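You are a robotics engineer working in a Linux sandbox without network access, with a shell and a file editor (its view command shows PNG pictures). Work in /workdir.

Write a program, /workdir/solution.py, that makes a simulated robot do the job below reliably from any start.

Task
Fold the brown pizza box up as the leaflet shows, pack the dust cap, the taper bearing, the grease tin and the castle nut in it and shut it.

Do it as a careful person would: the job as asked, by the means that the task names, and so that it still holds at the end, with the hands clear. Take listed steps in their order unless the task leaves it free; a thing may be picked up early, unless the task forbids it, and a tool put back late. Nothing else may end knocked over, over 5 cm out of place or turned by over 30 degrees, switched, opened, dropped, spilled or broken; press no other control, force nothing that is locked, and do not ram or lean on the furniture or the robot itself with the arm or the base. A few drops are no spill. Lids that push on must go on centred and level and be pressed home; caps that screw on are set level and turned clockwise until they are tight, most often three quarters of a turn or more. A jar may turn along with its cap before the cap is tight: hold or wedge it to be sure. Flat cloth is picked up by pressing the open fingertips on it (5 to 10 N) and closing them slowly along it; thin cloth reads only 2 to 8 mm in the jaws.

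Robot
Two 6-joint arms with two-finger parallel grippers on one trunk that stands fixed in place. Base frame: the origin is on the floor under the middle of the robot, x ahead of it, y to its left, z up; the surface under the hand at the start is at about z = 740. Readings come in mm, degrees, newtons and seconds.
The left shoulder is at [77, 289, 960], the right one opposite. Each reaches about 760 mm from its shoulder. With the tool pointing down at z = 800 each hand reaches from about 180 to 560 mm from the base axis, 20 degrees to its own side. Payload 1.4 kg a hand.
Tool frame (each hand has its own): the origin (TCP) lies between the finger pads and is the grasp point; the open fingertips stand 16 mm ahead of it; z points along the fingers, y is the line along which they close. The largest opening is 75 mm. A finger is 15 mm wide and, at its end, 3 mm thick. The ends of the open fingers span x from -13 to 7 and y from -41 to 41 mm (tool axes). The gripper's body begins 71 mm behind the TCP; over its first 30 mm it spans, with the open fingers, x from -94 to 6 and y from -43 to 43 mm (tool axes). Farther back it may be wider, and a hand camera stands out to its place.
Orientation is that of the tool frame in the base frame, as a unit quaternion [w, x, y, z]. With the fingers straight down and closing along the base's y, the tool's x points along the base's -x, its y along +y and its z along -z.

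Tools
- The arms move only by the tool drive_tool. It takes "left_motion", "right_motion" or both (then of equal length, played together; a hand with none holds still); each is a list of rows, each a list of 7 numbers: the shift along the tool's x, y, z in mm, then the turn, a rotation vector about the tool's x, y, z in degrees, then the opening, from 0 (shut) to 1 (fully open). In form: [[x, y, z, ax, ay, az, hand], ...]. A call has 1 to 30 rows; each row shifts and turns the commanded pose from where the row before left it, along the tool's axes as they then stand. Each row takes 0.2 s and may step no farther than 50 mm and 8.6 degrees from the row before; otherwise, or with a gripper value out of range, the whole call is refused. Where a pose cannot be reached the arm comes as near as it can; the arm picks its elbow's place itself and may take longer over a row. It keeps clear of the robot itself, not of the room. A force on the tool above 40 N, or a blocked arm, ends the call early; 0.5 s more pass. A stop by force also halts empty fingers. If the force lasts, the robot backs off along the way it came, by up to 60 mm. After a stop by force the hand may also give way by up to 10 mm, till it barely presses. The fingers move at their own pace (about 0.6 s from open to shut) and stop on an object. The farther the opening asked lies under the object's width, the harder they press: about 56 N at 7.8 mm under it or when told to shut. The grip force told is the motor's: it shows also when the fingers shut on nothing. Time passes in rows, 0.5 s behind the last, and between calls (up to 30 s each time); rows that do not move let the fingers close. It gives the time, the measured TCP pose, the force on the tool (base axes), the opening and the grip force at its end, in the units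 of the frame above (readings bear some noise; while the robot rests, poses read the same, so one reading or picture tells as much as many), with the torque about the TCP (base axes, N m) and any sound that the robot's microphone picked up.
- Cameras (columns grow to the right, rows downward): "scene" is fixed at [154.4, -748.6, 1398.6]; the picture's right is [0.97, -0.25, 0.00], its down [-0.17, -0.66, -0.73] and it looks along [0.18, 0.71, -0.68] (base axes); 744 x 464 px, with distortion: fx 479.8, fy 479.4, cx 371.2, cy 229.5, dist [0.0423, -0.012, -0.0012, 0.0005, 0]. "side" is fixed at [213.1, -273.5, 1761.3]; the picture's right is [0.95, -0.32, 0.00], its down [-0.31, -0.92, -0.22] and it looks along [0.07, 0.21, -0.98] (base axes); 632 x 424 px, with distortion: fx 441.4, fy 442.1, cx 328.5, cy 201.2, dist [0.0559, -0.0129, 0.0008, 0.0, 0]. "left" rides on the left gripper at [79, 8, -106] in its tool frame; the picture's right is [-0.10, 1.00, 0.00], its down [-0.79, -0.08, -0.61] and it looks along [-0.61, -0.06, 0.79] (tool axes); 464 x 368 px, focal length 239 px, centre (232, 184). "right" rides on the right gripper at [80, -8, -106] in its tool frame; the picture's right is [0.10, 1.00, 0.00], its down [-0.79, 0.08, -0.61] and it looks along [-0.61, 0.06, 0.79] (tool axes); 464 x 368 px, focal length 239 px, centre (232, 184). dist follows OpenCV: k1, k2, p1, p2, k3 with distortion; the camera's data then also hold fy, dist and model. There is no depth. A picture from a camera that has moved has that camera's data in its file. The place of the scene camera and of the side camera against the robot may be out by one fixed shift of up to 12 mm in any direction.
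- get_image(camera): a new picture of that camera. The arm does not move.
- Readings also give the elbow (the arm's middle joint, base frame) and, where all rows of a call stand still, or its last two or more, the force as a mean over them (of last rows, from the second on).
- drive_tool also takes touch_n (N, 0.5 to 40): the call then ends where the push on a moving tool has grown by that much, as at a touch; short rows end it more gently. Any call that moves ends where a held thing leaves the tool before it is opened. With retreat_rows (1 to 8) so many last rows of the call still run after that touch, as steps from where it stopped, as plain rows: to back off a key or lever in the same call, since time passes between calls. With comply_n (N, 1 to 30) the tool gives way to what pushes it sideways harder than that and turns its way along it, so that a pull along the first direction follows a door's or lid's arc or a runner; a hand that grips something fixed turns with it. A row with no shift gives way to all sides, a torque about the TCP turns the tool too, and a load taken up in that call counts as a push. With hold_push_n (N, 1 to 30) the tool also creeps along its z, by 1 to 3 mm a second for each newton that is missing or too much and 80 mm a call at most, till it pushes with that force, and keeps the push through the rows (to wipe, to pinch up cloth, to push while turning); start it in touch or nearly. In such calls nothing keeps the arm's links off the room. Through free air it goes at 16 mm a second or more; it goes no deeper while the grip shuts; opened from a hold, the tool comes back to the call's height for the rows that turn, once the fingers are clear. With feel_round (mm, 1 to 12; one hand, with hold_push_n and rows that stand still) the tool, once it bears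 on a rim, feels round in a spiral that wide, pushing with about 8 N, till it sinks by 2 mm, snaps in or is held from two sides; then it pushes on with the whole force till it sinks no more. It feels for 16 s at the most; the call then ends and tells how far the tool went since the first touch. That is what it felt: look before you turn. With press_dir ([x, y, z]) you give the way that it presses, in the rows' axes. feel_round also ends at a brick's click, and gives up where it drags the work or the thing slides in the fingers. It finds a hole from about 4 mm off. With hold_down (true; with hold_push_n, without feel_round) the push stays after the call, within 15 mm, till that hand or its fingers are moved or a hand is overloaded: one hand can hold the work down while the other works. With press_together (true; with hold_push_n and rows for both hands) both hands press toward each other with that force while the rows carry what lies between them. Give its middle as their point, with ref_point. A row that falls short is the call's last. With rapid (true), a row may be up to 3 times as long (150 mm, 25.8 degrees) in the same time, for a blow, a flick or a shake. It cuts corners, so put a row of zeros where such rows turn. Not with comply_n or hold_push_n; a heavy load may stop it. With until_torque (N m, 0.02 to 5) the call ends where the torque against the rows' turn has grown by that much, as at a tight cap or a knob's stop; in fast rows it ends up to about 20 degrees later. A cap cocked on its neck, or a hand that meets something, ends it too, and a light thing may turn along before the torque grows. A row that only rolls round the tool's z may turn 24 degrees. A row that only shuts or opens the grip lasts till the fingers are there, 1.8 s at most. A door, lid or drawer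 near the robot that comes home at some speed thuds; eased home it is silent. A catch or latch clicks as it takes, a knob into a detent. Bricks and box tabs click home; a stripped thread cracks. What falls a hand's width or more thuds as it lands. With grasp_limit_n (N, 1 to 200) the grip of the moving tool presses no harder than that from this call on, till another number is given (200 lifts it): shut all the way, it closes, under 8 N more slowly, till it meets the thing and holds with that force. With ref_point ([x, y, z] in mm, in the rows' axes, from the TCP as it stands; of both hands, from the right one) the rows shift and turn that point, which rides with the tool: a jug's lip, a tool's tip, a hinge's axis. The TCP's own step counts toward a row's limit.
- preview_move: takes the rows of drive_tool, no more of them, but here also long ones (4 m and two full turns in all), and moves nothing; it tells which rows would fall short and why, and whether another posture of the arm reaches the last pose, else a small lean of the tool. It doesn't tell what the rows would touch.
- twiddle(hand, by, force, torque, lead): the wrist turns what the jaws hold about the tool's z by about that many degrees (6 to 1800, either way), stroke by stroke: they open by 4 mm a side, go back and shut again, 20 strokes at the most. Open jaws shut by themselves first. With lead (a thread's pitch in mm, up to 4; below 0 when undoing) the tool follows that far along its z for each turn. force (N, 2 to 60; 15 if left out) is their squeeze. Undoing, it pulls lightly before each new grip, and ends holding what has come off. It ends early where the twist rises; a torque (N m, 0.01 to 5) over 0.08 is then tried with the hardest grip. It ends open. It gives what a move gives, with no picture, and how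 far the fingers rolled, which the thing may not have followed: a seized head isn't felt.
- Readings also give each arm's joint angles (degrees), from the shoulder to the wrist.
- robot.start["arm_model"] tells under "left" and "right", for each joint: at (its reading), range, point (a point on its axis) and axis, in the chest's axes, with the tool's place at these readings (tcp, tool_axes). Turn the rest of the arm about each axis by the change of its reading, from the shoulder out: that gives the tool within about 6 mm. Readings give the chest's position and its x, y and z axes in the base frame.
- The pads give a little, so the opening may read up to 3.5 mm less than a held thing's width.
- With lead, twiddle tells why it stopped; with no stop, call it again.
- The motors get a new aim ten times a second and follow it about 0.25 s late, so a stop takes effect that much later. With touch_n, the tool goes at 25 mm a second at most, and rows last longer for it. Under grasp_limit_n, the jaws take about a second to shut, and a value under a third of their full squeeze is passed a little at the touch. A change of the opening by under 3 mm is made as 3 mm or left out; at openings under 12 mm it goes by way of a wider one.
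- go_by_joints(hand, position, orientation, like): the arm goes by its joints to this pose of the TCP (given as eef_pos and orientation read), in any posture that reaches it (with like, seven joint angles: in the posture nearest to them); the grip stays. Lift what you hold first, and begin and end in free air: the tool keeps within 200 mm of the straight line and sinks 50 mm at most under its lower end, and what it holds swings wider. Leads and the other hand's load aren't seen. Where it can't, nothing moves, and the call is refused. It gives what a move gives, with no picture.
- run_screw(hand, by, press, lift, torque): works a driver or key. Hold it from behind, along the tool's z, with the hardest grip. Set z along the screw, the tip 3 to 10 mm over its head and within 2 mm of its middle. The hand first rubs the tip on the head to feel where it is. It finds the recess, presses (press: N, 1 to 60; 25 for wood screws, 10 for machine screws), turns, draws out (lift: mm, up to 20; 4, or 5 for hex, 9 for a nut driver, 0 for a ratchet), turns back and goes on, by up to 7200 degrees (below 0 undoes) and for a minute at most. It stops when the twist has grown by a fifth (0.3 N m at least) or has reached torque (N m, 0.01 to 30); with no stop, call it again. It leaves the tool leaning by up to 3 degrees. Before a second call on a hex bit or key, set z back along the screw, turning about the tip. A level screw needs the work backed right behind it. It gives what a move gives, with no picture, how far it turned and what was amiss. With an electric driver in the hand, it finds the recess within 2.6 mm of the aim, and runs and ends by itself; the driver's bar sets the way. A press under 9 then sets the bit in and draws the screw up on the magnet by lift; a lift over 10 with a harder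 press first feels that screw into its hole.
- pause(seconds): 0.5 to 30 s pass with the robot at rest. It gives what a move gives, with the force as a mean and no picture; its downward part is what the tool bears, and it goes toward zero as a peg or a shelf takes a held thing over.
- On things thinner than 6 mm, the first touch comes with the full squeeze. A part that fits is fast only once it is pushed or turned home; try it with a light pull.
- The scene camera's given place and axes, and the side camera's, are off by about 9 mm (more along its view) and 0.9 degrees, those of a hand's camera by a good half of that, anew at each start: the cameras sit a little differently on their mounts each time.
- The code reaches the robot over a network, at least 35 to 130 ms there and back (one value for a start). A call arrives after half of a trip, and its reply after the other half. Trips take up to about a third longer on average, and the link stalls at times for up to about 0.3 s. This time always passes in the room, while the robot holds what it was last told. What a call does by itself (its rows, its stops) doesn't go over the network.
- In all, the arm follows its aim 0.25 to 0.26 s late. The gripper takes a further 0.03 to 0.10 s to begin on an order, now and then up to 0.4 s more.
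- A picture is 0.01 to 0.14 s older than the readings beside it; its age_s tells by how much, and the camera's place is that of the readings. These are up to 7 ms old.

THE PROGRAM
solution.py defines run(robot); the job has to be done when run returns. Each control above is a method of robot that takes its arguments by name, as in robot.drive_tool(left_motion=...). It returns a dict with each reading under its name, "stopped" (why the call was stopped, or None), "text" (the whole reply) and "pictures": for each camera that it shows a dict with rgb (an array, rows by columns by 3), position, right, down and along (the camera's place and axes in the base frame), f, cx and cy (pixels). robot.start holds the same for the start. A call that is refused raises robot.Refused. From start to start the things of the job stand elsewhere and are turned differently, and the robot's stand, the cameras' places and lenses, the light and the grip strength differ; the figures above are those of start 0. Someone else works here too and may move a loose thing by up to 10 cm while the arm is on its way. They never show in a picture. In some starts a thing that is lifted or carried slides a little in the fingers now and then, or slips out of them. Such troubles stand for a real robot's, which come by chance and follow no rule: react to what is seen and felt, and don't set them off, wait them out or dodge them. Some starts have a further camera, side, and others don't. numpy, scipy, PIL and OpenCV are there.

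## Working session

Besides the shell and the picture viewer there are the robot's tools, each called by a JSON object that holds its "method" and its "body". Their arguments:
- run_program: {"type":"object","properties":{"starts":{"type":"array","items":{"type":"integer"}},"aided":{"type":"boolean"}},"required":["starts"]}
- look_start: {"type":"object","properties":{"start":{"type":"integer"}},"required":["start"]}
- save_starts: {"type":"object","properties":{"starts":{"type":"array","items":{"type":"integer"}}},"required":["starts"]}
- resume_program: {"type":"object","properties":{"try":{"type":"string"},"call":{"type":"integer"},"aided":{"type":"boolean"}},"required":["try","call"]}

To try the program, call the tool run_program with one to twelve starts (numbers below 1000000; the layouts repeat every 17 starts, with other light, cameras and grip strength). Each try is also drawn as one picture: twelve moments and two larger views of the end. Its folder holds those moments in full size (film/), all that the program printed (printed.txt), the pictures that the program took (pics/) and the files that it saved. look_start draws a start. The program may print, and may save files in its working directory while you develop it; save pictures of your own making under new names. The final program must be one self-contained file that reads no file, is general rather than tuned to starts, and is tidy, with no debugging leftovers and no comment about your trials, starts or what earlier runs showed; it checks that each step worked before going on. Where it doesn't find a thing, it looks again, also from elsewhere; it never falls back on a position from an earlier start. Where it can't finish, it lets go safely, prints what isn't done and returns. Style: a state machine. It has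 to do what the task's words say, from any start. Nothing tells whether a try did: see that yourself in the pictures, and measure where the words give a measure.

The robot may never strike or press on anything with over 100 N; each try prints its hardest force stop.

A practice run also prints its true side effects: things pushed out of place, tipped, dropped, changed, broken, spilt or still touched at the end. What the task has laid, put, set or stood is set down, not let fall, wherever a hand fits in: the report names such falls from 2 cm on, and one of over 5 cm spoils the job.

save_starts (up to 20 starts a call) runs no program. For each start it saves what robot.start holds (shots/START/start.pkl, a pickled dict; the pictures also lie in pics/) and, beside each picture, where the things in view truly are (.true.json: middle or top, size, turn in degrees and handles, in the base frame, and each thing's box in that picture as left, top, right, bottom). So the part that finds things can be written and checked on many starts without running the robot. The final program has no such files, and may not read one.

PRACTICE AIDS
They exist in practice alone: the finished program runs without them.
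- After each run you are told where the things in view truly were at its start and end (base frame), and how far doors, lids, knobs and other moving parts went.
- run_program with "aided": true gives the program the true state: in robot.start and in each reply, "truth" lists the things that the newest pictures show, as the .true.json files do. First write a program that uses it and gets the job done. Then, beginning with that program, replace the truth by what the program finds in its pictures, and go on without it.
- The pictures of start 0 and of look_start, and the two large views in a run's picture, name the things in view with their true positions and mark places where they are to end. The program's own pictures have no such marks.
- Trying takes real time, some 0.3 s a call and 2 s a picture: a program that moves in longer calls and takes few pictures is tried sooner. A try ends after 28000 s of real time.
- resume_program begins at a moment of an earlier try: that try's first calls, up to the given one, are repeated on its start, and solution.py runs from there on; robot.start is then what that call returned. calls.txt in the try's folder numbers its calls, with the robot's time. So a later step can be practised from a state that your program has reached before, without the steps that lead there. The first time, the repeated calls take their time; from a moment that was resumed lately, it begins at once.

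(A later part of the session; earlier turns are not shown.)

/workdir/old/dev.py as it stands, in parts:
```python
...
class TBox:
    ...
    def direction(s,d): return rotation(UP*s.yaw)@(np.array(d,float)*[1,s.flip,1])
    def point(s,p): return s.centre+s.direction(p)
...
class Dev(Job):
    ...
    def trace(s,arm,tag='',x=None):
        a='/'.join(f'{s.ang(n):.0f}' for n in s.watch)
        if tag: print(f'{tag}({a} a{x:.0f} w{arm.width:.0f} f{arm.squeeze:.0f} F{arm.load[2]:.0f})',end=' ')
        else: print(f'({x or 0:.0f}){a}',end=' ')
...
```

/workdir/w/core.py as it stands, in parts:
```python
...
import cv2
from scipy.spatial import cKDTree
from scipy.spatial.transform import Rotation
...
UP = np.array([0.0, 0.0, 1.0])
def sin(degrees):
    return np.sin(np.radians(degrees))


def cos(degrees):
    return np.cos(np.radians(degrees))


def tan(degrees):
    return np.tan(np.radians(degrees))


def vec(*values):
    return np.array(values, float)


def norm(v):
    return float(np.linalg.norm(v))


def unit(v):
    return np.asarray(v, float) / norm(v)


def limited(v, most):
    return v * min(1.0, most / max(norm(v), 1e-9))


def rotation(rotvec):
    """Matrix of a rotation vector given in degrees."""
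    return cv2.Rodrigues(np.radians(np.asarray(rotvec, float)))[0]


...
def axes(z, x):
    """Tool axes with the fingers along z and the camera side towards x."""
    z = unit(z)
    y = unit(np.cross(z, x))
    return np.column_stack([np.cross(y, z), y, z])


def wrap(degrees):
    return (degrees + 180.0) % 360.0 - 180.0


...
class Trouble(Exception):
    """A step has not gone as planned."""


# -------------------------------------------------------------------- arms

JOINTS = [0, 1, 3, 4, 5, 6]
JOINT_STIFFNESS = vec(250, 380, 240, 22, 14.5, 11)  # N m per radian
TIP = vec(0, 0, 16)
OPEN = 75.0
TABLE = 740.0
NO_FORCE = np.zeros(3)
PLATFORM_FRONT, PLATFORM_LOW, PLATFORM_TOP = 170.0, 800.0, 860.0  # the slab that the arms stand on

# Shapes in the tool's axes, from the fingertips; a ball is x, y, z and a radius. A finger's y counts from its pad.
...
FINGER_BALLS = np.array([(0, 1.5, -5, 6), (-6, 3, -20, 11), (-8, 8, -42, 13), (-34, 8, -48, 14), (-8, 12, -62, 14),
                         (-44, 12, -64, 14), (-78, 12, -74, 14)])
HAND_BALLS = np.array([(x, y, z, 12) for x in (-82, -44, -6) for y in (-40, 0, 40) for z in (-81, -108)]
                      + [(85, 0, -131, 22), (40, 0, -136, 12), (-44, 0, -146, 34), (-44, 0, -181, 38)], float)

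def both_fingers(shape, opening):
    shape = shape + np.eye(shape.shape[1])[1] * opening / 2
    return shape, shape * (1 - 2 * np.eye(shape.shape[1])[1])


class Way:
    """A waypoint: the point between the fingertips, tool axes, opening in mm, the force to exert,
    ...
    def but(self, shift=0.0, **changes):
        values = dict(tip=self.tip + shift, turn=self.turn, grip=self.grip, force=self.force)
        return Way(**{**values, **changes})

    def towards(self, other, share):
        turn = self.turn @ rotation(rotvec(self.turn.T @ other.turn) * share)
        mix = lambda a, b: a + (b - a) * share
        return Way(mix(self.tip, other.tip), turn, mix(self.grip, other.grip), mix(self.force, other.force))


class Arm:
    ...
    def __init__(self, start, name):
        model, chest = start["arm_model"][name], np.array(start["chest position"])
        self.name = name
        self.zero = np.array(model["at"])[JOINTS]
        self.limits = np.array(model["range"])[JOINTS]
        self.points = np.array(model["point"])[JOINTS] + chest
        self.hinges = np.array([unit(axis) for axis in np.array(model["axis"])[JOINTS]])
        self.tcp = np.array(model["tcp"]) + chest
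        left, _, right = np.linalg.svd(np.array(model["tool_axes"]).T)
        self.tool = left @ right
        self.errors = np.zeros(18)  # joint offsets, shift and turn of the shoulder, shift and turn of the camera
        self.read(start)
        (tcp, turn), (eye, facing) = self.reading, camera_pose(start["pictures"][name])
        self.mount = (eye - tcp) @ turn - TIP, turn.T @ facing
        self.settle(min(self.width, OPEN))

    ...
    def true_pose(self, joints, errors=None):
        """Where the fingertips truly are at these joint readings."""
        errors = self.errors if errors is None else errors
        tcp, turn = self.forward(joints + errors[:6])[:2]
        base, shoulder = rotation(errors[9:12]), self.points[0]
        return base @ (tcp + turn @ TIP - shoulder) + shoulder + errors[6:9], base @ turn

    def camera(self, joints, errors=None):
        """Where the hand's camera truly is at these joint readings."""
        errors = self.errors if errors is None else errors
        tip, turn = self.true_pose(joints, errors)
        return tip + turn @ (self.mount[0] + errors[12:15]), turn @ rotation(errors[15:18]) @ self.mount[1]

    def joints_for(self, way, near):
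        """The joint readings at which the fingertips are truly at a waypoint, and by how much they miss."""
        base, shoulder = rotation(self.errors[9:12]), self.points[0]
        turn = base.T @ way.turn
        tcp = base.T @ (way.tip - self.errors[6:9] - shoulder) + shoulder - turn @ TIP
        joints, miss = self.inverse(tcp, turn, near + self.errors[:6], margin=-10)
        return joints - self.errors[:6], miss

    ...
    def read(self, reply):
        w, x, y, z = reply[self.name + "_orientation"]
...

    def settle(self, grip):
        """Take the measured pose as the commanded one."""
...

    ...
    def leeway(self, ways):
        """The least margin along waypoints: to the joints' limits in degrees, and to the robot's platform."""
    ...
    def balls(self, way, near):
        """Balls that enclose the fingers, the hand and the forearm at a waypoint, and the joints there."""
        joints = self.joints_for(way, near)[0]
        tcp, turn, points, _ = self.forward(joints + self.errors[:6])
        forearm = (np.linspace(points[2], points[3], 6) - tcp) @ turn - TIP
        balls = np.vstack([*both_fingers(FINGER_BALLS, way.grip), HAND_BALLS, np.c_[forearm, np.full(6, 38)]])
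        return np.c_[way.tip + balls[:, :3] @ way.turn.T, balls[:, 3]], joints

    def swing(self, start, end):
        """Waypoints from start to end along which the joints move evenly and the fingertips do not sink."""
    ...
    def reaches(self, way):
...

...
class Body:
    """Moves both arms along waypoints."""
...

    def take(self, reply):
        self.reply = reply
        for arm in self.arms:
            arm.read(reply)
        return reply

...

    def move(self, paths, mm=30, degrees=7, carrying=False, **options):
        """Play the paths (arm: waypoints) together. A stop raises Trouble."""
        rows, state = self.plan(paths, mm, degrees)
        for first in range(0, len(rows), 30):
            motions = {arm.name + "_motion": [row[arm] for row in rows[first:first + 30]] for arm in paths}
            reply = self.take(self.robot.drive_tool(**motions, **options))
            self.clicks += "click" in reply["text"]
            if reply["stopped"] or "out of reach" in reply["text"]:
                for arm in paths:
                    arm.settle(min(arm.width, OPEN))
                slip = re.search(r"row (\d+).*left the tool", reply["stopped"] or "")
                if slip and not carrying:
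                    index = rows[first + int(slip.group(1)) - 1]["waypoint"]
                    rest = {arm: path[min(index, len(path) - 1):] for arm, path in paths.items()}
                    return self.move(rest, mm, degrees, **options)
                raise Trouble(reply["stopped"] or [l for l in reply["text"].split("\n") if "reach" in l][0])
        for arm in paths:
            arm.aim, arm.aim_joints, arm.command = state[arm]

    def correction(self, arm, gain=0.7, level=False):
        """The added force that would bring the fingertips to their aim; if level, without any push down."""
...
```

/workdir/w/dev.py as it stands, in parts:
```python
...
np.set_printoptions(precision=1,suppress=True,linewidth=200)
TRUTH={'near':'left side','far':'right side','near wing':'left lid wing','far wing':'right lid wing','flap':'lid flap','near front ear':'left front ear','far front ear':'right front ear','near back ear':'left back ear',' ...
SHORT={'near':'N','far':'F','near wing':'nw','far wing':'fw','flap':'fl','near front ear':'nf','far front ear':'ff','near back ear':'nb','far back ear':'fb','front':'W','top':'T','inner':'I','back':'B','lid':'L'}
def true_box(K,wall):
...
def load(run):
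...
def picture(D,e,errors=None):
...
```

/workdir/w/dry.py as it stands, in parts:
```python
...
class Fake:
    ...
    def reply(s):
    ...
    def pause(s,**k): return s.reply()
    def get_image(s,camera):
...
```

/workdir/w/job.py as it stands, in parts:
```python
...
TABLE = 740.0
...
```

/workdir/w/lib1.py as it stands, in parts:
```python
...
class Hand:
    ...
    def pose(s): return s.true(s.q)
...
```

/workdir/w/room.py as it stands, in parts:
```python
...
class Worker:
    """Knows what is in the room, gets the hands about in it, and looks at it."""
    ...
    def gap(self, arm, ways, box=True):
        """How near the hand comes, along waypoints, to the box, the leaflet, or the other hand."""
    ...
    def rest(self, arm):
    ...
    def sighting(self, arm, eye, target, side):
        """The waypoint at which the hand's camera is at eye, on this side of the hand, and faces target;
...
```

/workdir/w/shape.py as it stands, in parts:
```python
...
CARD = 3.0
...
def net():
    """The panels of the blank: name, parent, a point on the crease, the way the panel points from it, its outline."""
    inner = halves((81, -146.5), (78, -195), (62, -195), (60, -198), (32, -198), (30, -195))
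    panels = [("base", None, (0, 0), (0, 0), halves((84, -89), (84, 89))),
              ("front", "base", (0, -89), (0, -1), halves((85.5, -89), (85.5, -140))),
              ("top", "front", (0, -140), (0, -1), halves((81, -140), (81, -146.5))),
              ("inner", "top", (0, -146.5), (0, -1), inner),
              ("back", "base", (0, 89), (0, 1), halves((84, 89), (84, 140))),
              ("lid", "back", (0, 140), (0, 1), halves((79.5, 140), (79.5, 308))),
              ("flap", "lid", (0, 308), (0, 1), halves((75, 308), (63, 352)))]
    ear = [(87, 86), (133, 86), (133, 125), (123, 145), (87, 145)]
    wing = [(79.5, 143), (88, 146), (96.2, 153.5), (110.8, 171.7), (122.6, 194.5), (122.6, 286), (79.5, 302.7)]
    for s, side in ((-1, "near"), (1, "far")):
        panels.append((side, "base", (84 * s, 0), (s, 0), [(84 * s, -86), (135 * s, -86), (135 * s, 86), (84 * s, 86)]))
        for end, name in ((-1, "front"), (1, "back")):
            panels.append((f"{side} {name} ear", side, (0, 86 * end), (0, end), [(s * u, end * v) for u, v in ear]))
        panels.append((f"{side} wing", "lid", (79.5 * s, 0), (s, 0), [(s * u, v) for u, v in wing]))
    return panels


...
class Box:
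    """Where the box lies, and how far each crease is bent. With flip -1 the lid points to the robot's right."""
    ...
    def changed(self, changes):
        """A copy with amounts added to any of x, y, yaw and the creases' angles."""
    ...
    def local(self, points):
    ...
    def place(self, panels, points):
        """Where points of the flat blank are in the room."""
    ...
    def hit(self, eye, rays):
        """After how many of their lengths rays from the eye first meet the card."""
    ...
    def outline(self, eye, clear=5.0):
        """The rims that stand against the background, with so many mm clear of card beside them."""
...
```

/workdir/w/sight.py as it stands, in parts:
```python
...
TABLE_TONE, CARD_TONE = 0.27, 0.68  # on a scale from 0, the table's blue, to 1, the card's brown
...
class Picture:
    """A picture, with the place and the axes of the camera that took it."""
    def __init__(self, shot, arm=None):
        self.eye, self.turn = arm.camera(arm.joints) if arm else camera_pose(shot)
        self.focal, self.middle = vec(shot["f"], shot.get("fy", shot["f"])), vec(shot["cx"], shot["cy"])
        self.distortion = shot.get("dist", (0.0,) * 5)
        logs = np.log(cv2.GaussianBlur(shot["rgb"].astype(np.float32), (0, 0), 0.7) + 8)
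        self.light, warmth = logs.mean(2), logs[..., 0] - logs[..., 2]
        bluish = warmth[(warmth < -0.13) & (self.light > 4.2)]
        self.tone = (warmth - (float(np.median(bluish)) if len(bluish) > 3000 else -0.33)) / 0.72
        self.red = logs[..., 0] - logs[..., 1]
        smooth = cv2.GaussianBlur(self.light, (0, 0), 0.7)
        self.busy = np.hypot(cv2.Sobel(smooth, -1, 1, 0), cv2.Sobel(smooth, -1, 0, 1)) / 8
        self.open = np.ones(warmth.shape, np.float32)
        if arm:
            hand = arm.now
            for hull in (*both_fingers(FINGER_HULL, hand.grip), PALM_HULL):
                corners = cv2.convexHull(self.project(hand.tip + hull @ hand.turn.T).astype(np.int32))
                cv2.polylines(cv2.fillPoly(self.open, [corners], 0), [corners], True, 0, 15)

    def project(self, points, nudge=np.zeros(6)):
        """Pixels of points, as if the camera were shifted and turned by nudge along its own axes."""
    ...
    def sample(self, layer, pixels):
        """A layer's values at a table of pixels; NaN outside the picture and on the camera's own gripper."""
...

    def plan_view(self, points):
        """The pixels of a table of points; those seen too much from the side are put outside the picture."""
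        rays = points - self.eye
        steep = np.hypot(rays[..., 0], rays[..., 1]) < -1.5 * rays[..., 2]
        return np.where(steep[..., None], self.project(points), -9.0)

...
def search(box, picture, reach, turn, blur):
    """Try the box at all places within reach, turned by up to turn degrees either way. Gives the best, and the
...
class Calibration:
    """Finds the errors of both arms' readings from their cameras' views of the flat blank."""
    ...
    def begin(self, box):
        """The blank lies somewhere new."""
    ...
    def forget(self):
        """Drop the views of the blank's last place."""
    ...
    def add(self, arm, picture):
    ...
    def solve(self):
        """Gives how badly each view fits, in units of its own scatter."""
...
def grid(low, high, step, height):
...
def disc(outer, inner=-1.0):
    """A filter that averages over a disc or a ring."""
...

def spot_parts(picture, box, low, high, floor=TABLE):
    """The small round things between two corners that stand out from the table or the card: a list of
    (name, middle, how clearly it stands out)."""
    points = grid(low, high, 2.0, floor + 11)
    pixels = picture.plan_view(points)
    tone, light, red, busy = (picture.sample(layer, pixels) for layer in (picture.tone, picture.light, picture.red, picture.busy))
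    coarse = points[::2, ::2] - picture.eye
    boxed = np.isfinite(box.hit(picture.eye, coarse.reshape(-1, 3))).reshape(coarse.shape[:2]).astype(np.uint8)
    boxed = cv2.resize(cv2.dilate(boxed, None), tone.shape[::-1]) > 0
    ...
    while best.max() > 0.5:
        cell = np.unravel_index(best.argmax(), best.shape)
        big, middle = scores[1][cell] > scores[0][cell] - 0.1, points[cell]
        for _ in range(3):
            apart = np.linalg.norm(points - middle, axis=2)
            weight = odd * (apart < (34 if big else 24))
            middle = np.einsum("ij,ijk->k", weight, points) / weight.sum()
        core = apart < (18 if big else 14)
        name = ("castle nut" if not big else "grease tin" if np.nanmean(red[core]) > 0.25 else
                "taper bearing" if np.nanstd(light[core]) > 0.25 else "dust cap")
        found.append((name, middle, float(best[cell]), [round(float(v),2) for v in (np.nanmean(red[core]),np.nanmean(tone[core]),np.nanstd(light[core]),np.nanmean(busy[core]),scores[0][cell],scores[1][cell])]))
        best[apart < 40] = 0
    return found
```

View /workdir/w/o.png

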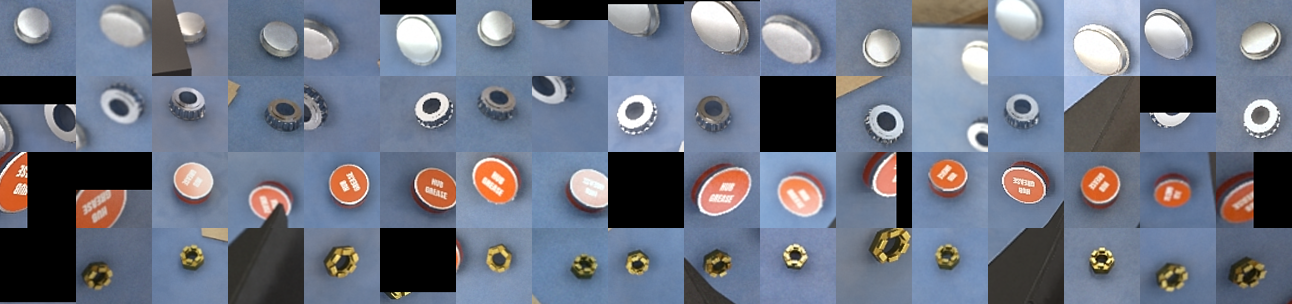

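```bash
cd /workdir; python3 - <<'E'
import re
s=open('w/sight.py').read()
a=s.index('def spot_parts')
s=s[:a]+'''def spot_parts(picture, box, low, high):
    """The small round things between two corners that stand out from the table or the card. For each a row:
    x, y, how clearly it shows, and its tone, its redness and how busy its surface is."""
    points = grid(low, high, 2.0, TABLE + 12)
    pixels = picture.plan_view(points, 1.3)
    layers = [picture.sample(layer, pixels) for layer in (picture.tone, picture.red, picture.busy)]
    (tone, red, busy), coarse = layers, points[::2, ::2] - picture.eye
    boxed = np.isfinite(box.hit(picture.eye, coarse.reshape(-1, 3))).reshape(coarse.shape[:2]).astype(np.uint8)
    boxed = cv2.resize(cv2.dilate(boxed, None), tone.shape[::-1]) > 0
    plain = (tone < TABLE_TONE) | (boxed & (tone > CARD_TONE) & (tone < 1.75) & (red < 0.45))
    seen = np.isfinite(tone).astype(np.float32)
    odd = np.nan_to_num(np.maximum(~plain, np.clip((busy - 0.03) / 0.04, 0, 1))).astype(np.float32) * seen
    mean = lambda layer, shape: cv2.filter2D(layer, -1, shape, borderType=cv2.BORDER_CONSTANT)
    scores = []
    for radius in (8, 13):
        inside, around = disc(radius), disc(radius + 9, radius + 4)
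        score = mean(odd, inside) - 1.2 * mean(odd, around) / (mean(seen, around) + 1e-3)
        scores.append(score * (mean(seen, disc(radius + 5)) > 0.99) * (mean(seen, around) > 0.75))
    best, found = np.maximum(*scores), []
    while best.max() > 0.5:
        cell = np.unravel_index(best.argmax(), best.shape)
        big, middle = scores[1][cell] > scores[0][cell] - 0.1, points[cell]
        for _ in range(3):
            apart = np.linalg.norm(points - middle, axis=2)
            weight = odd * (apart < (36 if big else 26))
            middle = np.einsum("ij,ijk->k", weight, points) / weight.sum()
        steepness = (picture.eye - middle)[2] / norm(picture.eye - middle)
        found.append([*middle[:2], best[cell] * steepness ** 4, *(np.nanmean(layer[apart < 16]) for layer in layers)])
        best[(apart < 40) | (best == best[cell])] = 0
    return found


def gather(spots):
    """Join the spots that several views show at one place. Gives each thing's colour, its place, and how busy
    its surface is; the best seen comes first."""
    groups, things = [], []
    for spot in sorted(map(np.array, spots), key=lambda spot: -spot[2]):
        group = next((group for group in groups if norm(group[0][:2] - spot[:2]) < 30), None)
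        group.append(spot) if group else groups.append([spot])
    for group in sorted(map(np.array, groups), key=lambda group: -group[:, 2].sum()):
        x, y, _, tone, red, busy = np.average(group, 0, group[:, 2])
        colour = "red" if red > 0.08 + 0.12 * tone else "brass" if tone > 0.72 else "steel"
        things.append((colour, vec(x, y, TABLE), busy))
    return things
'''
s=s.replace('''    def plan_view(self, points):
        """The pixels of a table of points; those seen too much from the side are put outside the picture."""
        rays = points - self.eye
        steep = np.hypot(rays[..., 0], rays[..., 1]) < -1.5 * rays[..., 2]''','''    def plan_view(self, points, slant):
        """The pixels of a table of points; those seen at more than this slant are put outside the picture."""
        rays = points - self.eye
        steep = np.hypot(rays[..., 0], rays[..., 1]) < -slant * rays[..., 2]''')
s=s.replace('''        bluish = warmth[(warmth < -0.13) & (self.light > 4.2)]
        self.tone = (warmth - (float(np.median(bluish)) if len(bluish) > 3000 else -0.33)) / 0.72
        self.red = logs[..., 0] - logs[..., 1]
''','''        bluish = logs[(warmth < -0.13) & (self.light > 4.2)]
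        red, green, blue = np.median(bluish - bluish[:, 2:], 0) if len(bluish) > 3000 else np.float32([-0.33, -0.18, 0])
        self.tone = (warmth - (red - blue)) / 0.72
        self.red = logs[..., 0] - logs[..., 1] - (red - green) + 0.45 * (red - blue)
''')
open('w/sight.py','w').write(s)
E
cat > /tmp/p.py <<'E'
import sys; sys.path.insert(0,'/workdir/w')
from dev import *
np.set_printoptions(precision=2)
D=load(int(sys.argv[1])); S=[e for e in D['shots'] if e['cam'] in('left','right') and e['tag'] in sys.argv[2:]]; last=S[-1]; box=Box(*last['box']); T=true_box(last['K'],0)
A=[]
for e in S:
    P=picture(D,e,last['errors']); sp=spot_parts(P,box,(120,-680),(780,680)); A+=sp
    for f in sp:
        m=vec(*f[:2],TABLE); q=T.point(box.local(m)); k=min((k for k in last['K'] if k.split()[-1:] in(['cap'],['bearing'],['tin'],['nut'])),key=lambda k:norm(q-last['K'][k]['centre']))
        print(e['n'],k.split()[1],(q-last['K'][k]['centre'])[:2].round(),np.array(f[2:]))
print(gather(A))
E
python3 /tmp/p.py 65 survey
python3 - <<'E'
import sys; sys.path.insert(0,'/workdir/w')
from dev import *
r=[]
for s in range(17):
    d=pickle.load(open(f'/workdir/shots/{s}/start.pkl','rb'))
    for c in('left','right'):
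        P=Picture(d['pictures'][c]); logs=np.log(d['pictures'][c]['rgb']+8.); b=logs[(np.abs(P.tone)<.1)&(P.light>4.2)]; card=(P.tone>.8)&(P.tone<1.2)&(P.light>4.9)
        r.append([*np.median(b-b[:,2:],0)[:2],np.median(P.red[card])])
r=np.array(r); print((r.mean(0)*100),(r.std(0)*100),r.min(0)*100,r.max(0)*100)
E
```

```text
69 tin [ 3. -0.] [0.68 1.39 0.39 0.1 ]
69 nut [-4. -0.] [0.28 1.36 0.14 0.13]
71 nut [-5. -2.] [0.22 1.43 0.14 0.13]
71 tin [3. 0.] [0.3  1.32 0.37 0.09]
73 nut [-12.  -3.] [0.14 1.25 0.09 0.13]
73 tin [-3.  1.] [0.24 0.98 0.3  0.05]
94 cap [-1.  2.] [0.44 0.38 0.01 0.03]
94 bearing [-5. -1.] [ 0.17  0.26 -0.03  0.12]
96 bearing [-9.  4.] [0.13 0.44 0.02 0.08]
96 cap [-4.  7.] [0.19 0.46 0.02 0.06]
98 cap [-16.  19.] [ 0.1   0.37 -0.02  0.08]
[('red', array([421.81, 373.93, 740.  ]), np.float64(0.08691039172891513)), ('steel', array([ 506.64, -412.16,  740.  ]), np.float64(0.043544378938770056)), ('brass', array([583.79, 300.37, 740.  ]), np.float64(0.12897899987915043)), ('steel', array([ 660.25, -324.69,  740.  ]), np.float64(0.10484156106600068))]
[-33.  -19.3  13.4] [4.8 2.4 2.1] [-43.3 -24.4   9.1] [-26.6 -15.2  17.2]
```

```bash
cd /workdir; sed -i 's/(red < 0.45))/(red < 0.24))/' w/sight.py; cat > /tmp/s.py <<'E'
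import sys; sys.path.insert(0,'/workdir/w')
from room import *
import pickle, itertools
class R: start=pickle.load(open('/workdir/shots/3/start.pkl','rb'))
j=Worker(R); a,b=j.body.arms; b.aim=j.rest(b); b.aim_joints=b.joints_for(b.aim,b.aim_joints)[0]
pts=grid((200,-40),(720,600),20,TABLE+12)
def cover(w):
    q=a.joints_for(w,a.aim_joints*vec(1,1,1,1,1,0))[0]; a.joints=q; a.width=0
    P=Picture(R.start['pictures']['left'],a); ok=True
    for d in((40,0,0),(-40,0,0),(0,40,0),(0,-40,0)): ok=ok&np.isfinite(P.sample(P.tone,P.plan_view(pts+d,1.3)))
    r=P.eye-pts; return ok*(r[...,2]/np.linalg.norm(r,axis=2))**4
C=[]
for x,y,dx,dy,h in itertools.product((190,280,360),(80,200,320,440),(100,220,330),(-100,0,100),(-.7,0,.7)):
    w=j.sighting(a,vec(x,y,TABLE+370),vec(x+dx,y+dy,TABLE),vec(-1,h,0))
    if a.leeway([w])>6 and j.gap(a,[w])>35 and w.tip[2]>TABLE+150: C.append(((x,y,x+dx,y+dy,h),cover(w)))
print(len(C)); tot=0
for k in range(10):
    c=max(C,key=lambda c:(1-np.exp(-(tot+c[1])/.35)).sum()); tot=tot+c[1]; print(c[0],(tot>0).mean().round(2),(tot>.3).mean().round(2))
    if k==4: print('\n'.join(''.join(str(min(9,int(np.ceil(v*5)))) for v in row) for row in tot[::2]))
E
python3 /tmp/s.py
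```

```text
143
(190, 320, 410, 320, 0) 0.46 0.31
(360, 320, 690, 220, -0.7) 0.77 0.54
(190, 200, 290, 200, -0.7) 0.91 0.72
(360, 200, 580, 200, -0.7) 0.95 0.83
(360, 320, 690, 420, -0.7) 0.96 0.9
00000005555555555554443333000000
00044677555555555544443333222000
33355667788844999998887766552220
23455566673444444447776665554443
34444555633333444884444555444433
33344445523338885577763334462222
23333444467777555998965586555444
22333377766658888888799977764443
12445566658777777799999999855543
23334467756666699999888988776633
22234445455255555577777666555433
22333334434444444444445555544333
12223344433332234444433333333322
(190, 200, 410, 300, -0.7) 0.97 0.93
(190, 80, 290, 80, -0.7) 0.99 0.95
(360, 200, 690, 100, -0.7) 0.99 0.98
(190, 440, 290, 440, 0.7) 1.0 1.0
(360, 320, 690, 320, 0) 1.0 1.0
```

```bash
cd /workdir; python3 - <<'E'
s=open('w/core.py').read()
s=s.replace('''NO_FORCE = np.zeros(3)
''','''NO_FORCE = np.zeros(3)
GIVE = vec(0, 0, 2.5)  # the readings lie this much too low once the fingertips bear on something
''')
s=s.replace('''return base @ (tcp + turn @ TIP - shoulder) + shoulder + errors[6:9], base @ turn''','''return base @ (tcp + turn @ TIP - shoulder) + shoulder + errors[6:9] + GIVE, base @ turn''')
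s=s.replace('''return tip + turn @ (self.mount[0] + errors[12:15]),''','''return tip - GIVE + turn @ (self.mount[0] + errors[12:15]),''')
s=s.replace('''tcp = base.T @ (way.tip - self.errors[6:9] - shoulder)''','''tcp = base.T @ (way.tip - GIVE - self.errors[6:9] - shoulder)''')
s=s.replace('''

def both_fingers''','''CARGO_BALLS = np.array([(x, y, -10, 11) for x, y in ((0, 0), (17, 0), (-17, 0))], float)


def both_fingers''')
s=s.replace('''        balls = np.vstack([*both_fingers(FINGER_BALLS, way.grip), HAND_BALLS, np.c_[forearm, np.full(6, 38)]])
''','''        balls = np.vstack([*both_fingers(FINGER_BALLS, self.width if self.holds else way.grip), HAND_BALLS,
                           np.c_[forearm, np.full(6, 38)], CARGO_BALLS[:3 * bool(self.holds)]])
''')
s=s.replace('''        self.name = name
        self.zero''','''        self.name, self.side, self.holds = name, 1 if name == "left" else -1, None
        self.zero''')
s=s.replace('''self.clicks += "click" in reply["text"]''','''self.clicks += reply["text"].count("click")''')
s=s.replace('''    def move(self, paths, mm=30, degrees=7, carrying=False, **options):''','''    def move(self, paths, mm=30, degrees=7, **options):''')
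s=s.replace('''if slip and not carrying:''','''if slip and not any(arm.holds for arm in paths):''')
s=s.replace('''    def take(self, reply):''','''    def other(self, arm):
        return self.arms[arm is self.arms[0]]

    def take(self, reply):''')
open('w/core.py','w').write(s)
s=open('w/sight.py').read()
s=s.replace("self.project(hand.tip + hull @ hand.turn.T)","self.project(hand.tip - GIVE + hull @ hand.turn.T)").replace("points = grid(low, high, 2.0, TABLE + 12)","points = grid(low, high, 2.0, TABLE + 10)")
open('w/sight.py','w').write(s)
E
cat > w/room.py <<'E'
from sight import *

# ------------------------------------------------------- moving and looking

PARTS = {"dust cap": "steel", "taper bearing": "steel", "grease tin": "red", "castle nut": "brass"}

# Views of the table for the left hand: the camera's x and y, those of the place it faces, and the hand's heading.
SURVEY = ((190, 200, 290, 200, -0.7), (360, 200, 580, 200, -0.7), (360, 320, 690, 220, -0.7), (360, 320, 690, 420, -0.7),
          (190, 320, 410, 320, 0))
SECOND_SURVEY = ((190, 80, 290, 80, -0.7), (360, 200, 690, 100, -0.7), (360, 320, 690, 320, 0), (190, 440, 290, 440, 0.7),
                 (190, 200, 410, 300, -0.7))


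def wall_points(ys, feet, lean, top):
    return np.array([(foot + lean * height, y, TABLE + height) for y, foot in zip(ys, feet) for height in range(0, top, 12)])


class Worker:
    """Knows what is in the room, gets the hands about in it, and looks at it."""

    def __init__(self, robot):
        self.robot, self.body = robot, Body(robot)
        self.calibration = Calibration(self.body.arms)
        self.box, self.doubts, self.measured = None, set(), False
        self.parts = {}
        self.edge, self.not_table = None, None
        self.wall = wall_points(np.arange(-700, 700, 12), np.full(120, 530), 0.33, 270)

    @staticmethod
    def expect(holds, otherwise):
        if not holds:
            raise Trouble(otherwise)

    # ---- the box's frame
    @property
    def front(self):
        """The arm on the side of the front wall."""
        return self.body.arms[self.box.flip > 0]

    @property
    def rear(self):
        return self.body.other(self.front)

    def at(self, u, v, w=0.0):
        return self.box.point(vec(u, v, w))

    def held(self, z, x):
        return axes(self.box.direction(z), self.box.direction(x))

    def leaning(self, side, lean, outward=(0, 0, 0), tilt=0.0):
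        """Tool axes for a hand that leans to its camera's side, and tilts outward."""
        return self.held(-UP - vec(*side) * tan(lean) - vec(*outward) * tan(tilt) / cos(lean), side)

    # ---- moving
    def go(self, arm, *ways, **options):
        self.body.move({arm: list(ways)}, **options)

    def obstacles(self, box=True, but=None):
        """Points on the things that a hand must keep clear of."""
        held = [arm.holds for arm in self.body.arms]
        parts = [place + vec(24 * cos(a), 24 * sin(a), 18) for name, place in self.parts.items()
                 if name != but and name not in held for a in range(0, 360, 30)]
        return cKDTree(np.vstack([self.wall, *parts, *([self.box.cloud()] if self.box and box else [])]))

    def gap(self, arm, ways, obstacles):
        """How near the hand comes, along waypoints, to the obstacles or the other hand."""
        other = self.body.other(arm)
        theirs, joints, least = other.balls(other.aim, other.aim_joints)[0], arm.aim_joints * vec(1, 1, 1, 1, 1, 0), 99.0
        for way in ways:
            balls, joints = arm.balls(way, joints)
            apart = np.linalg.norm(balls[:, None, :3] - theirs[:, :3], axis=2) - theirs[:, 3]
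            least = min(least, (np.minimum(obstacles.query(balls[:, :3])[0], apart.min(1)) - balls[:, 3]).min())
        return least

    def route(self, arm, way, clear):
        """Up, across and down to a waypoint, as low as is safe, if need be by way of the hand's resting place."""
        start, obstacles, best = arm.aim.but(force=NO_FORCE), self.obstacles(), (-np.inf, [])
        for stops in ([], [self.rest(arm)]):
            for more_up, more_down in ((0, 0), (30, 30), (90, 0), (0, 90), (70, 70), (120, 120), (170, 170)):
                lifted = start.but(UP * max(0.0, TABLE + clear + more_up - start.tip[2]))
                above = way.but(UP * max(0.0, TABLE + clear + more_down - way.tip[2]))
                legs = [lifted, *stops, above]
                path = [lifted, *[step for a, b in zip(legs, legs[1:]) for step in arm.swing(a, b)]]
                safety = min(3 * arm.leeway(path[1:]), self.gap(arm, path[1:-1], obstacles), 12.0)
                if safety > best[0] + 0.5:
                    best = safety, path
                if safety == 12.0:
                    break
            if best[0] > 6:
                break
        self.expect(best[0] > 0, f"the {arm.name} hand finds no free way to {way.tip.round()}")
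        above = best[1][-1].tip[2] - way.tip[2]
        return best[1] + [way.but(UP * min(above, 12.0)), way.but(pace=4)] * bool(above > 0)

    def travel(self, arm, way, clear=70.0):
        self.go(arm, *self.route(arm, way, clear))

    def rest(self, arm):
        return Way(vec(290, arm.side * 340, TABLE + 200), axes(-UP, vec(-1, 0.5 * arm.side, 0)), arm.aim.grip)

    def park(self, *arms):
        """Bring the given hands, or all empty ones, to their resting places."""
        for arm in arms or [arm for arm in self.body.arms if not arm.holds]:
            if norm(arm.aim.tip - self.rest(arm).tip) > 5:
                self.travel(arm, self.rest(arm).but(grip=0))

    # ---- looking
    def picture(self, camera):
        """A new picture from a hand's camera, or from a fixed one given by its name."""
        arm = None if isinstance(camera, str) else camera
        name = arm.name if arm else camera
        return Picture(self.robot.get_image(camera=name)["pictures"][name], arm)

    def view(self, arm, eye, target, side):
        """A picture of target from eye, with the camera on this side of the hand; from nearer if the arm does not
        reach so high."""
        sight, side = unit(target - eye), unit(side)
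        outward = unit(side - sight * (side @ sight))
        turn, obstacles = axes(sight * cos(26) + outward * sin(26), outward), self.obstacles()
        ways = [Way(eye + nearer * sight - turn @ arm.mount[0], turn, 0) for nearer in (0, 20, -20, 40, -40, 60, 80, 100)]
        self.travel(arm, max(ways, key=lambda way: min(3 * arm.leeway([way]), self.gap(arm, [way], obstacles), 20)))
        return self.picture(arm)

    def find_blank(self):
        """Search all pictures for the flat blank, whichever way its lid points."""
        self.park()
        cameras = [name for name in ("scene", "side") if name in self.robot.start["pictures"]]
        pictures = [self.picture(camera) for camera in cameras]
        for views in ((), SURVEY[:1], SECOND_SURVEY[:2]):
            pictures += self.survey(views)
            box, score = max((search(Box(410, 0, 0, flip), picture, 240, 90, 20) for flip in (1, -1) for picture in pictures),
                             key=lambda found: found[1])
            if score > 0.45:
                return box
        raise Trouble("the blank is not to be seen")

    def varied_views(self, arm, count, margin):
        """Poses as varied as those of the work, from which the hand's camera sees much of the blank."""
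        chance, obstacles, ways = np.random.default_rng(int(self.body.reply["time"])), self.obstacles(), []
        lens = Picture(self.robot.start["pictures"][arm.name], arm)
        for _ in range(4000):
            tip = vec(chance.uniform(260, 460), arm.side * chance.uniform(-90, 300), TABLE + chance.uniform(50 + margin, 200))
            heading = arm.side * chance.uniform(-45, 110)
            way = Way(tip, axes(vec(*chance.uniform(-0.7, 0.7, 2), -1), vec(-cos(heading), sin(heading), 0)), 0)
            if 3 * arm.leeway([way]) < margin or self.gap(arm, [way], obstacles) < margin:
                continue
            lens.eye, lens.turn = way.tip + way.turn @ arm.mount[0], way.turn @ arm.mount[1]
            if np.isfinite(lens.sample(lens.tone, lens.project(self.box.outline(lens.eye)[2])[None])).sum() > 130:
                ways.append(way)
            if len(ways) == count:
                break
        return sorted(ways, key=lambda way: way.turn[1, 0] * arm.side)

    def calibrate(self, count, margin):
        """Show each camera the flat blank from several poses; the first arm looks again last, in case the blank was
        moved meanwhile."""
        first, second = self.body.arms
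        self.park()
        self.calibration.begin(self.box)
        added = []
        for arm, views in ((first, count - 2), (second, count), (first, 2)):
            for way in self.varied_views(arm, views, margin):
                self.travel(arm, way)
                added.append(self.calibration.add(arm, self.picture(arm)))
                self.box = self.calibration.places[-1].changed({})
                for each in self.body.arms:
                    each.aim = Way(*each.true_pose(each.aim_joints), each.aim.grip)
            self.park(arm)
        good = self.calibration.solve()[len(self.calibration.views) - sum(added):] < 3
        agreed = good.sum() >= max(1.4 * count, 0.85 * len(good)) and any(added[-2:]) and good[-1]
        if not agreed:
            self.calibration.forget()
        self.expect(agreed, "the views of the blank do not agree")
        self.measured = True

    def survey(self, views):
        """Pictures of the table from both hands."""
        pictures = []
        for arm in self.body.arms:
            pictures += [self.view(arm, vec(x, arm.side * y, TABLE + 370), vec(to_x, arm.side * to_y, TABLE),
                                   vec(-1, arm.side * heading, 0)) for x, y, to_x, to_y, heading in views]
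            self.park(arm)
        return pictures

    def things(self, pictures, low=(130, -640), high=(780, 640)):
        return gather([spot for picture in pictures for spot in spot_parts(picture, self.box, low, high)])

    def find_parts(self):
        """Find the four parts, the table's near edge, and what stands at its back."""
        pictures = []
        for views in (SURVEY, SECOND_SURVEY):
            pictures += self.survey(views)
            things, parts = self.things(pictures), {}
            for colour in set(PARTS.values()):
                names = [name for name in PARTS if PARTS[name] == colour]
                alike = sorted([thing for thing in things if thing[0] == colour][:len(names)], key=lambda thing: thing[2])
                parts.update({name: thing[1] for name, thing in zip(names, alike)})
            if len(parts) == len(PARTS):
                self.parts = parts
                return self.map_table(pictures)
        raise Trouble("not all four parts are to be seen")

    def map_table(self, pictures):
        points = grid((90, -720), (900, 720), 6, TABLE)
        bare = np.any([np.abs(picture.sample(picture.tone, picture.plan_view(points, 2))) < TABLE_TONE
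                       for picture in pictures], 0)
        first = (bare.mean(1) > 0.3).argmax()
        bare |= cKDTree(self.box.cloud()).query(points)[0] < 16
        bare |= cKDTree(list(self.parts.values())).query(points)[0] < 54
        bare = ndimage.binary_closing(bare, iterations=2)
        bare[:first] = False
        feet = points[first + 40 + bare[first + 40:].argmin(0), 0, 0]
        inside, broad = np.abs(points[0, :, 1]) < 600, ndimage.grey_closing(feet, 45)
        narrow = inside & (feet < broad - 20)
        self.edge, self.not_table = points[first, 0, 0] + 8, cKDTree(points[~bare])
        self.wall = np.vstack([wall_points(points[0, inside, 1], broad[inside], 0.33, 270),
                               *wall_points(points[0, narrow, 1], feet[narrow], 0, 150)])

    def sight_part(self, name, pictures, reach):
        """Tells whether the pictures show the part within reach of where it was, and notes its place."""
        was, others = self.parts[name], [place for other, place in self.parts.items() if other != name]
        low, high = np.maximum(was[:2] - reach, (self.edge - 60, -700)), np.minimum(was[:2] + reach, (800, 700))
        for colour, place, _ in self.things(pictures, low, high):
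            if norm(place - was) < 25 or (colour == PARTS[name] and all(norm(place - other) > 35 for other in others)):
                self.parts[name] = place
                return True
        return False

    def worked(self, angles=()):
        """Note the angles at which creases should be left; they and the box's place are to be measured again."""
        self.box.angles.update(angles)
        self.doubts.update(angles)
        self.measured = False

    def box_views(self):
        """For each view: the arm, the camera's place, the place it faces, and the camera's side of the hand."""
        if self.doubts & {"back", "lid", "flap", "near wing", "far wing"} or self.box.angles["back"] > 5:
            return [(self.rear, (-170, 170, 340), (0, 190, 70), (-1, 0.3, 0)), (self.rear, (40, 430, 340), (0, 200, 90), (-0.4, 1, 0)),
                    (self.rear, (-130, 400, 340), (0, 180, 70), (-0.6, 1, 0)), (self.front, (-60, -220, 300), (0, 40, 30), (-0.3, -1, 0))]
        return [(self.front, (40, -240, 280), (0, -50, 20), (0, -1, 0)), (self.front, (-130, -200, 290), (0, -50, 20), (-0.6, -1, 0)),
                (self.rear, (-110, 210, 290), (0, 20, 20), (-0.5, 1, 0)), (self.rear, (40, 180, 300), (0, -10, 20), (0, 1, 0))]

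    def look(self):
        """Measure where the box lies and how far its creases are bent."""
        if self.measured:
            return
        pictures = [self.picture(arm) for arm in self.body.arms if arm.holds]
        for arm in self.body.arms:
            if not arm.holds:
                pictures += [self.view(arm, self.at(*eye), self.at(*target), self.box.direction(side))
                             for hand, eye, target, side in self.box_views() if hand is arm]
                self.park(arm)
        self.box = self.measure(pictures)
        self.doubts, self.measured = set(), True
E
cat > w/job.py <<'E'
from room import *

# ---------------------------------------------------------------- handwork

LEVEL = vec(1, 1, 0)
FRONTWARD, REARWARD, NEARWARD = (0, -1, 0), (0, 1, 0), (-1, 0, 0)
SIDES = {"near": -1, "far": 1}
WALL = 51.0
FLEX = 0.5  # mm by which the readings run ahead of the fingertips for each newton asked for
SIDE_MOMENT = 215.0  # N mm that it takes to fold a side
SET_SHARE, SET_FROM = 0.64, 15.0  # a crease keeps this share of what it was bent beyond this angle


def toe(turn):
    """How far the lowest corner of a fingertip lies below its middle."""
    return 5.5 * abs(turn[2, 0])


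def settled(peak):
    """The angle to which a crease springs back."""
    return max(0.0, min(SET_SHARE * (peak - SET_FROM), 0.58 * peak))


def slope(angle):
    return vec(cos(angle), sin(angle))


def hinge_of_lid(back):
    return vec(89, 1.5) + WALL * slope(back)


class Hands(Worker):
    """The single pieces of work. Each begins and ends with the hands free, unless it says otherwise."""

    # ---- holding the blank down
    def pin(self, arm, way, push):
        way = way.but(UP * toe(way.turn))
        self.travel(arm, way.but(UP * 12))
        self.go(arm, way, way.but(force=-5 * UP), way.but(force=-5 * UP), mm=5)
        self.expect(abs(arm.now.tip[2] - way.tip[2]) < 9, "the holding fingers have not landed on the card")
        landed = way.but(tip=arm.now.tip, force=-push * UP)
        self.go(arm, landed, landed)
        self.pinned = arm, arm.now.tip

    def unpin(self, height=70):
        arm, _ = self.pinned
        free = arm.aim.but(tip=arm.now.tip, force=NO_FORCE)
        self.go(arm, free, free.but(UP * 15), free.but(UP * height, pace=30), mm=8)

    def dwell(self):
        """Give a bent crease time to take its set."""
        self.body.take(self.robot.pause(seconds=4))

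    def drift(self):
        """How far the blank has slid since it was pinned."""
        arm, tip = self.pinned
        return (arm.now.tip - tip - FLEX * arm.aim.force) * LEVEL

    def braced(self, arm, ways):
        """Follow waypoints relative to the pinned blank, with the holding hand taking up the push."""
        holder, _ = self.pinned
        path = [way.but(self.drift(), pace=way.pace) for way in ways]
        brace = [holder.aim.but(force=holder.aim.force * UP - 0.6 * way.force * LEVEL) for way in ways]
        self.body.move({arm: path, holder: brace}, mm=10)

    def ease_back(self, arm, ways):
        """Go back along waypoints while the force dies away."""
        holder, force = self.pinned[0], arm.aim.force
        shares = np.linspace(1, 0, len(ways) + 1)[1:] ** 2
        self.body.move({arm: [way.but(self.drift(), force=force * share) for way, share in zip(ways, shares)],
                        holder: [holder.aim.but(force=holder.aim.force * vec(share, share, 1)) for share in shares]}, mm=12)

    def drag(self, goal):
        """Slide the blank under two fingertips until it lies like goal."""
        obstacles, turn = self.obstacles(box=False), rotation(UP * wrap(goal.yaw - self.box.yaw))

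        def ends(choice):
            arm, spot, heading, lean = choice
            start = Way(self.at(*spot, CARD), self.leaning(heading, lean), OPEN)
            return start, Way(goal.point(vec(*spot, CARD + toe(start.turn))), turn @ start.turn, OPEN)

        def merit(choice):
            start, end = ends(choice)
            ways = [start.but(UP * 70), *(start.towards(end, share) for share in (0, 0.5, 1))]
            return min(3 * choice[0].leeway(ways), self.gap(choice[0], ways, obstacles), 25) - choice[3] / 10

        flat = max(self.box.angles.values()) < 30
        choice = max(((arm, (0, v), (-toward, end, 0), lean) for lean in (0, 25) for toward in (0, 1, 3)
                      for arm, end, v in ((self.front, -1, 30 if flat else -10), (self.rear, 1, 60 if flat else 10))), key=merit)
        arm, (start, end) = choice[0], ends(choice)
        self.park(self.body.other(arm))
        self.worked()
        self.pin(arm, start, 10)
        end = end.but(turn @ (arm.now.tip - start.tip - UP * toe(start.turn)), force=arm.aim.force)
        self.box = self.box.changed(dict(zip(("x", "y"), goal.centre - self.box.centre), yaw=goal.yaw - self.box.yaw))
        self.go(arm, end, mm=12, degrees=3)
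        for _ in range(6):
            if norm((end.tip - arm.now.tip)[:2]) < 4:
                break
            self.go(arm, end.but(force=arm.aim.force + self.body.correction(arm, gain=0.9, level=True)))
        self.unpin()

    # ---- the sides
    def prise(self, roll=21):
        """Straddle the near crease, pinch the flap's edge against the fingertip on the blank, and roll it up."""
        arm, crease = self.front, self.at(-84, -55)
        outward, side = self.box.direction(NEARWARD), self.box.direction(FRONTWARD)

        def way(inset, height, tilt, span, push=0.0, grip=None):
            tip = crease - inset * outward + height * UP + (outward * cos(tilt) + UP * sin(tilt)) * span / 2
            return Way(tip, axes(outward * sin(tilt) - UP * cos(tilt), side), span if grip is None else grip, -push * UP)

        def edge(angle, tilt, inset):
            """The flap's edge as seen from the inner fingertip: along the jaws, and up the fingers."""
            far, high = inset + WALL * cos(angle) + CARD / 2 * sin(angle), WALL * sin(angle) - CARD / 2 * (1 + cos(angle))
            return far * cos(tilt) + high * sin(tilt), high * cos(tilt) - far * sin(tilt)

        def inset_now():
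            now = arm.now
            return (crease - now.tip + now.turn[:, 1] * np.sign(now.turn[:, 1] @ outward) * now.grip / 2) @ outward

        inset, tilt, angle = 20.0, -2.5, 0.0
        span = edge(angle, tilt, inset)[0]
        wide = min(OPEN, span + 3)
        self.travel(arm, way(inset, 14, tilt, wide))
        self.worked({"near": 7})
        self.go(arm, way(inset, 8, tilt, wide), way(inset, CARD, tilt, wide), *[way(inset, CARD, tilt, wide, 6)] * 2,
                *[way(inset, CARD, tilt, wide, 20)] * 2, mm=10)
        self.go(arm, *[way(inset, CARD, tilt, span, 20, 0)] * 4, grasp_limit_n=15)
        self.trace(arm, "closed", inset_now())
        inset = inset_now()
        depth, path = edge(angle, tilt, inset)[1], []
        for tilt in np.arange(tilt + 3, roll + 1, 3):
            while edge(angle, tilt, inset)[1] < depth:
                angle += 0.25
            path.append(way(inset, CARD, tilt, edge(angle, tilt, inset)[0], 24, 0))
        self.go(arm, *path)
        self.trace(arm, "r", inset_now())
        inset, wide = inset_now() + 2, min(OPEN, arm.width + 14)
        arm.aim = arm.aim.but(grip=wide)
        self.go(arm, *[way(inset, 4, tilt, wide)] * 3, way(inset, WALL * sin(angle) + 20, tilt / 2, wide), mm=20)

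    def bend(self, name, peak, tilt=7):
        """Push the pad of the outer finger against a side's edge and carry the side over until it is bent to peak."""
        arm, s, angle = self.front, SIDES[name], self.box.angles[name]
        outward, crease = self.box.direction((s, 0, 0)), self.at(84 * s, -20, CARD / 2)
        turn = self.leaning(FRONTWARD, 39, (s, 0, 0), tilt)
        across = turn[:, 1] * np.sign(turn[:, 1] @ outward)
        along = lambda a: outward * cos(a) + UP * sin(a)
        room = WALL * sin(angle) + CARD / 2
        first_depth, preload = min(12.0, room), np.interp(angle, (10, 25, 55), (10, 7, 0))

        def corner(a, back=0.0):
            """The lowest corner of the outer fingertip, from the crease."""
            face, depth = max(a, 90 - tilt), np.interp(a, (60, 95), (first_depth, 11))
            return WALL * along(a) - depth * along(face) + (CARD / 2 * sin(a) + back) * along(face - 90)

        def way(a, back=0.0):
            grip = np.interp(a, (60, 110), (OPEN, 36))
            moment = SIDE_MOMENT * min(1.0, (a - angle) / (SET_FROM + angle / SET_SHARE - angle))
            lift = 1.2 * moment / norm(corner(a)) + np.interp(a, (125, 145), (0, 13))
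            force = lift * along(a + 90) - np.interp(a, (50, 80), (preload, 0)) * along(a)
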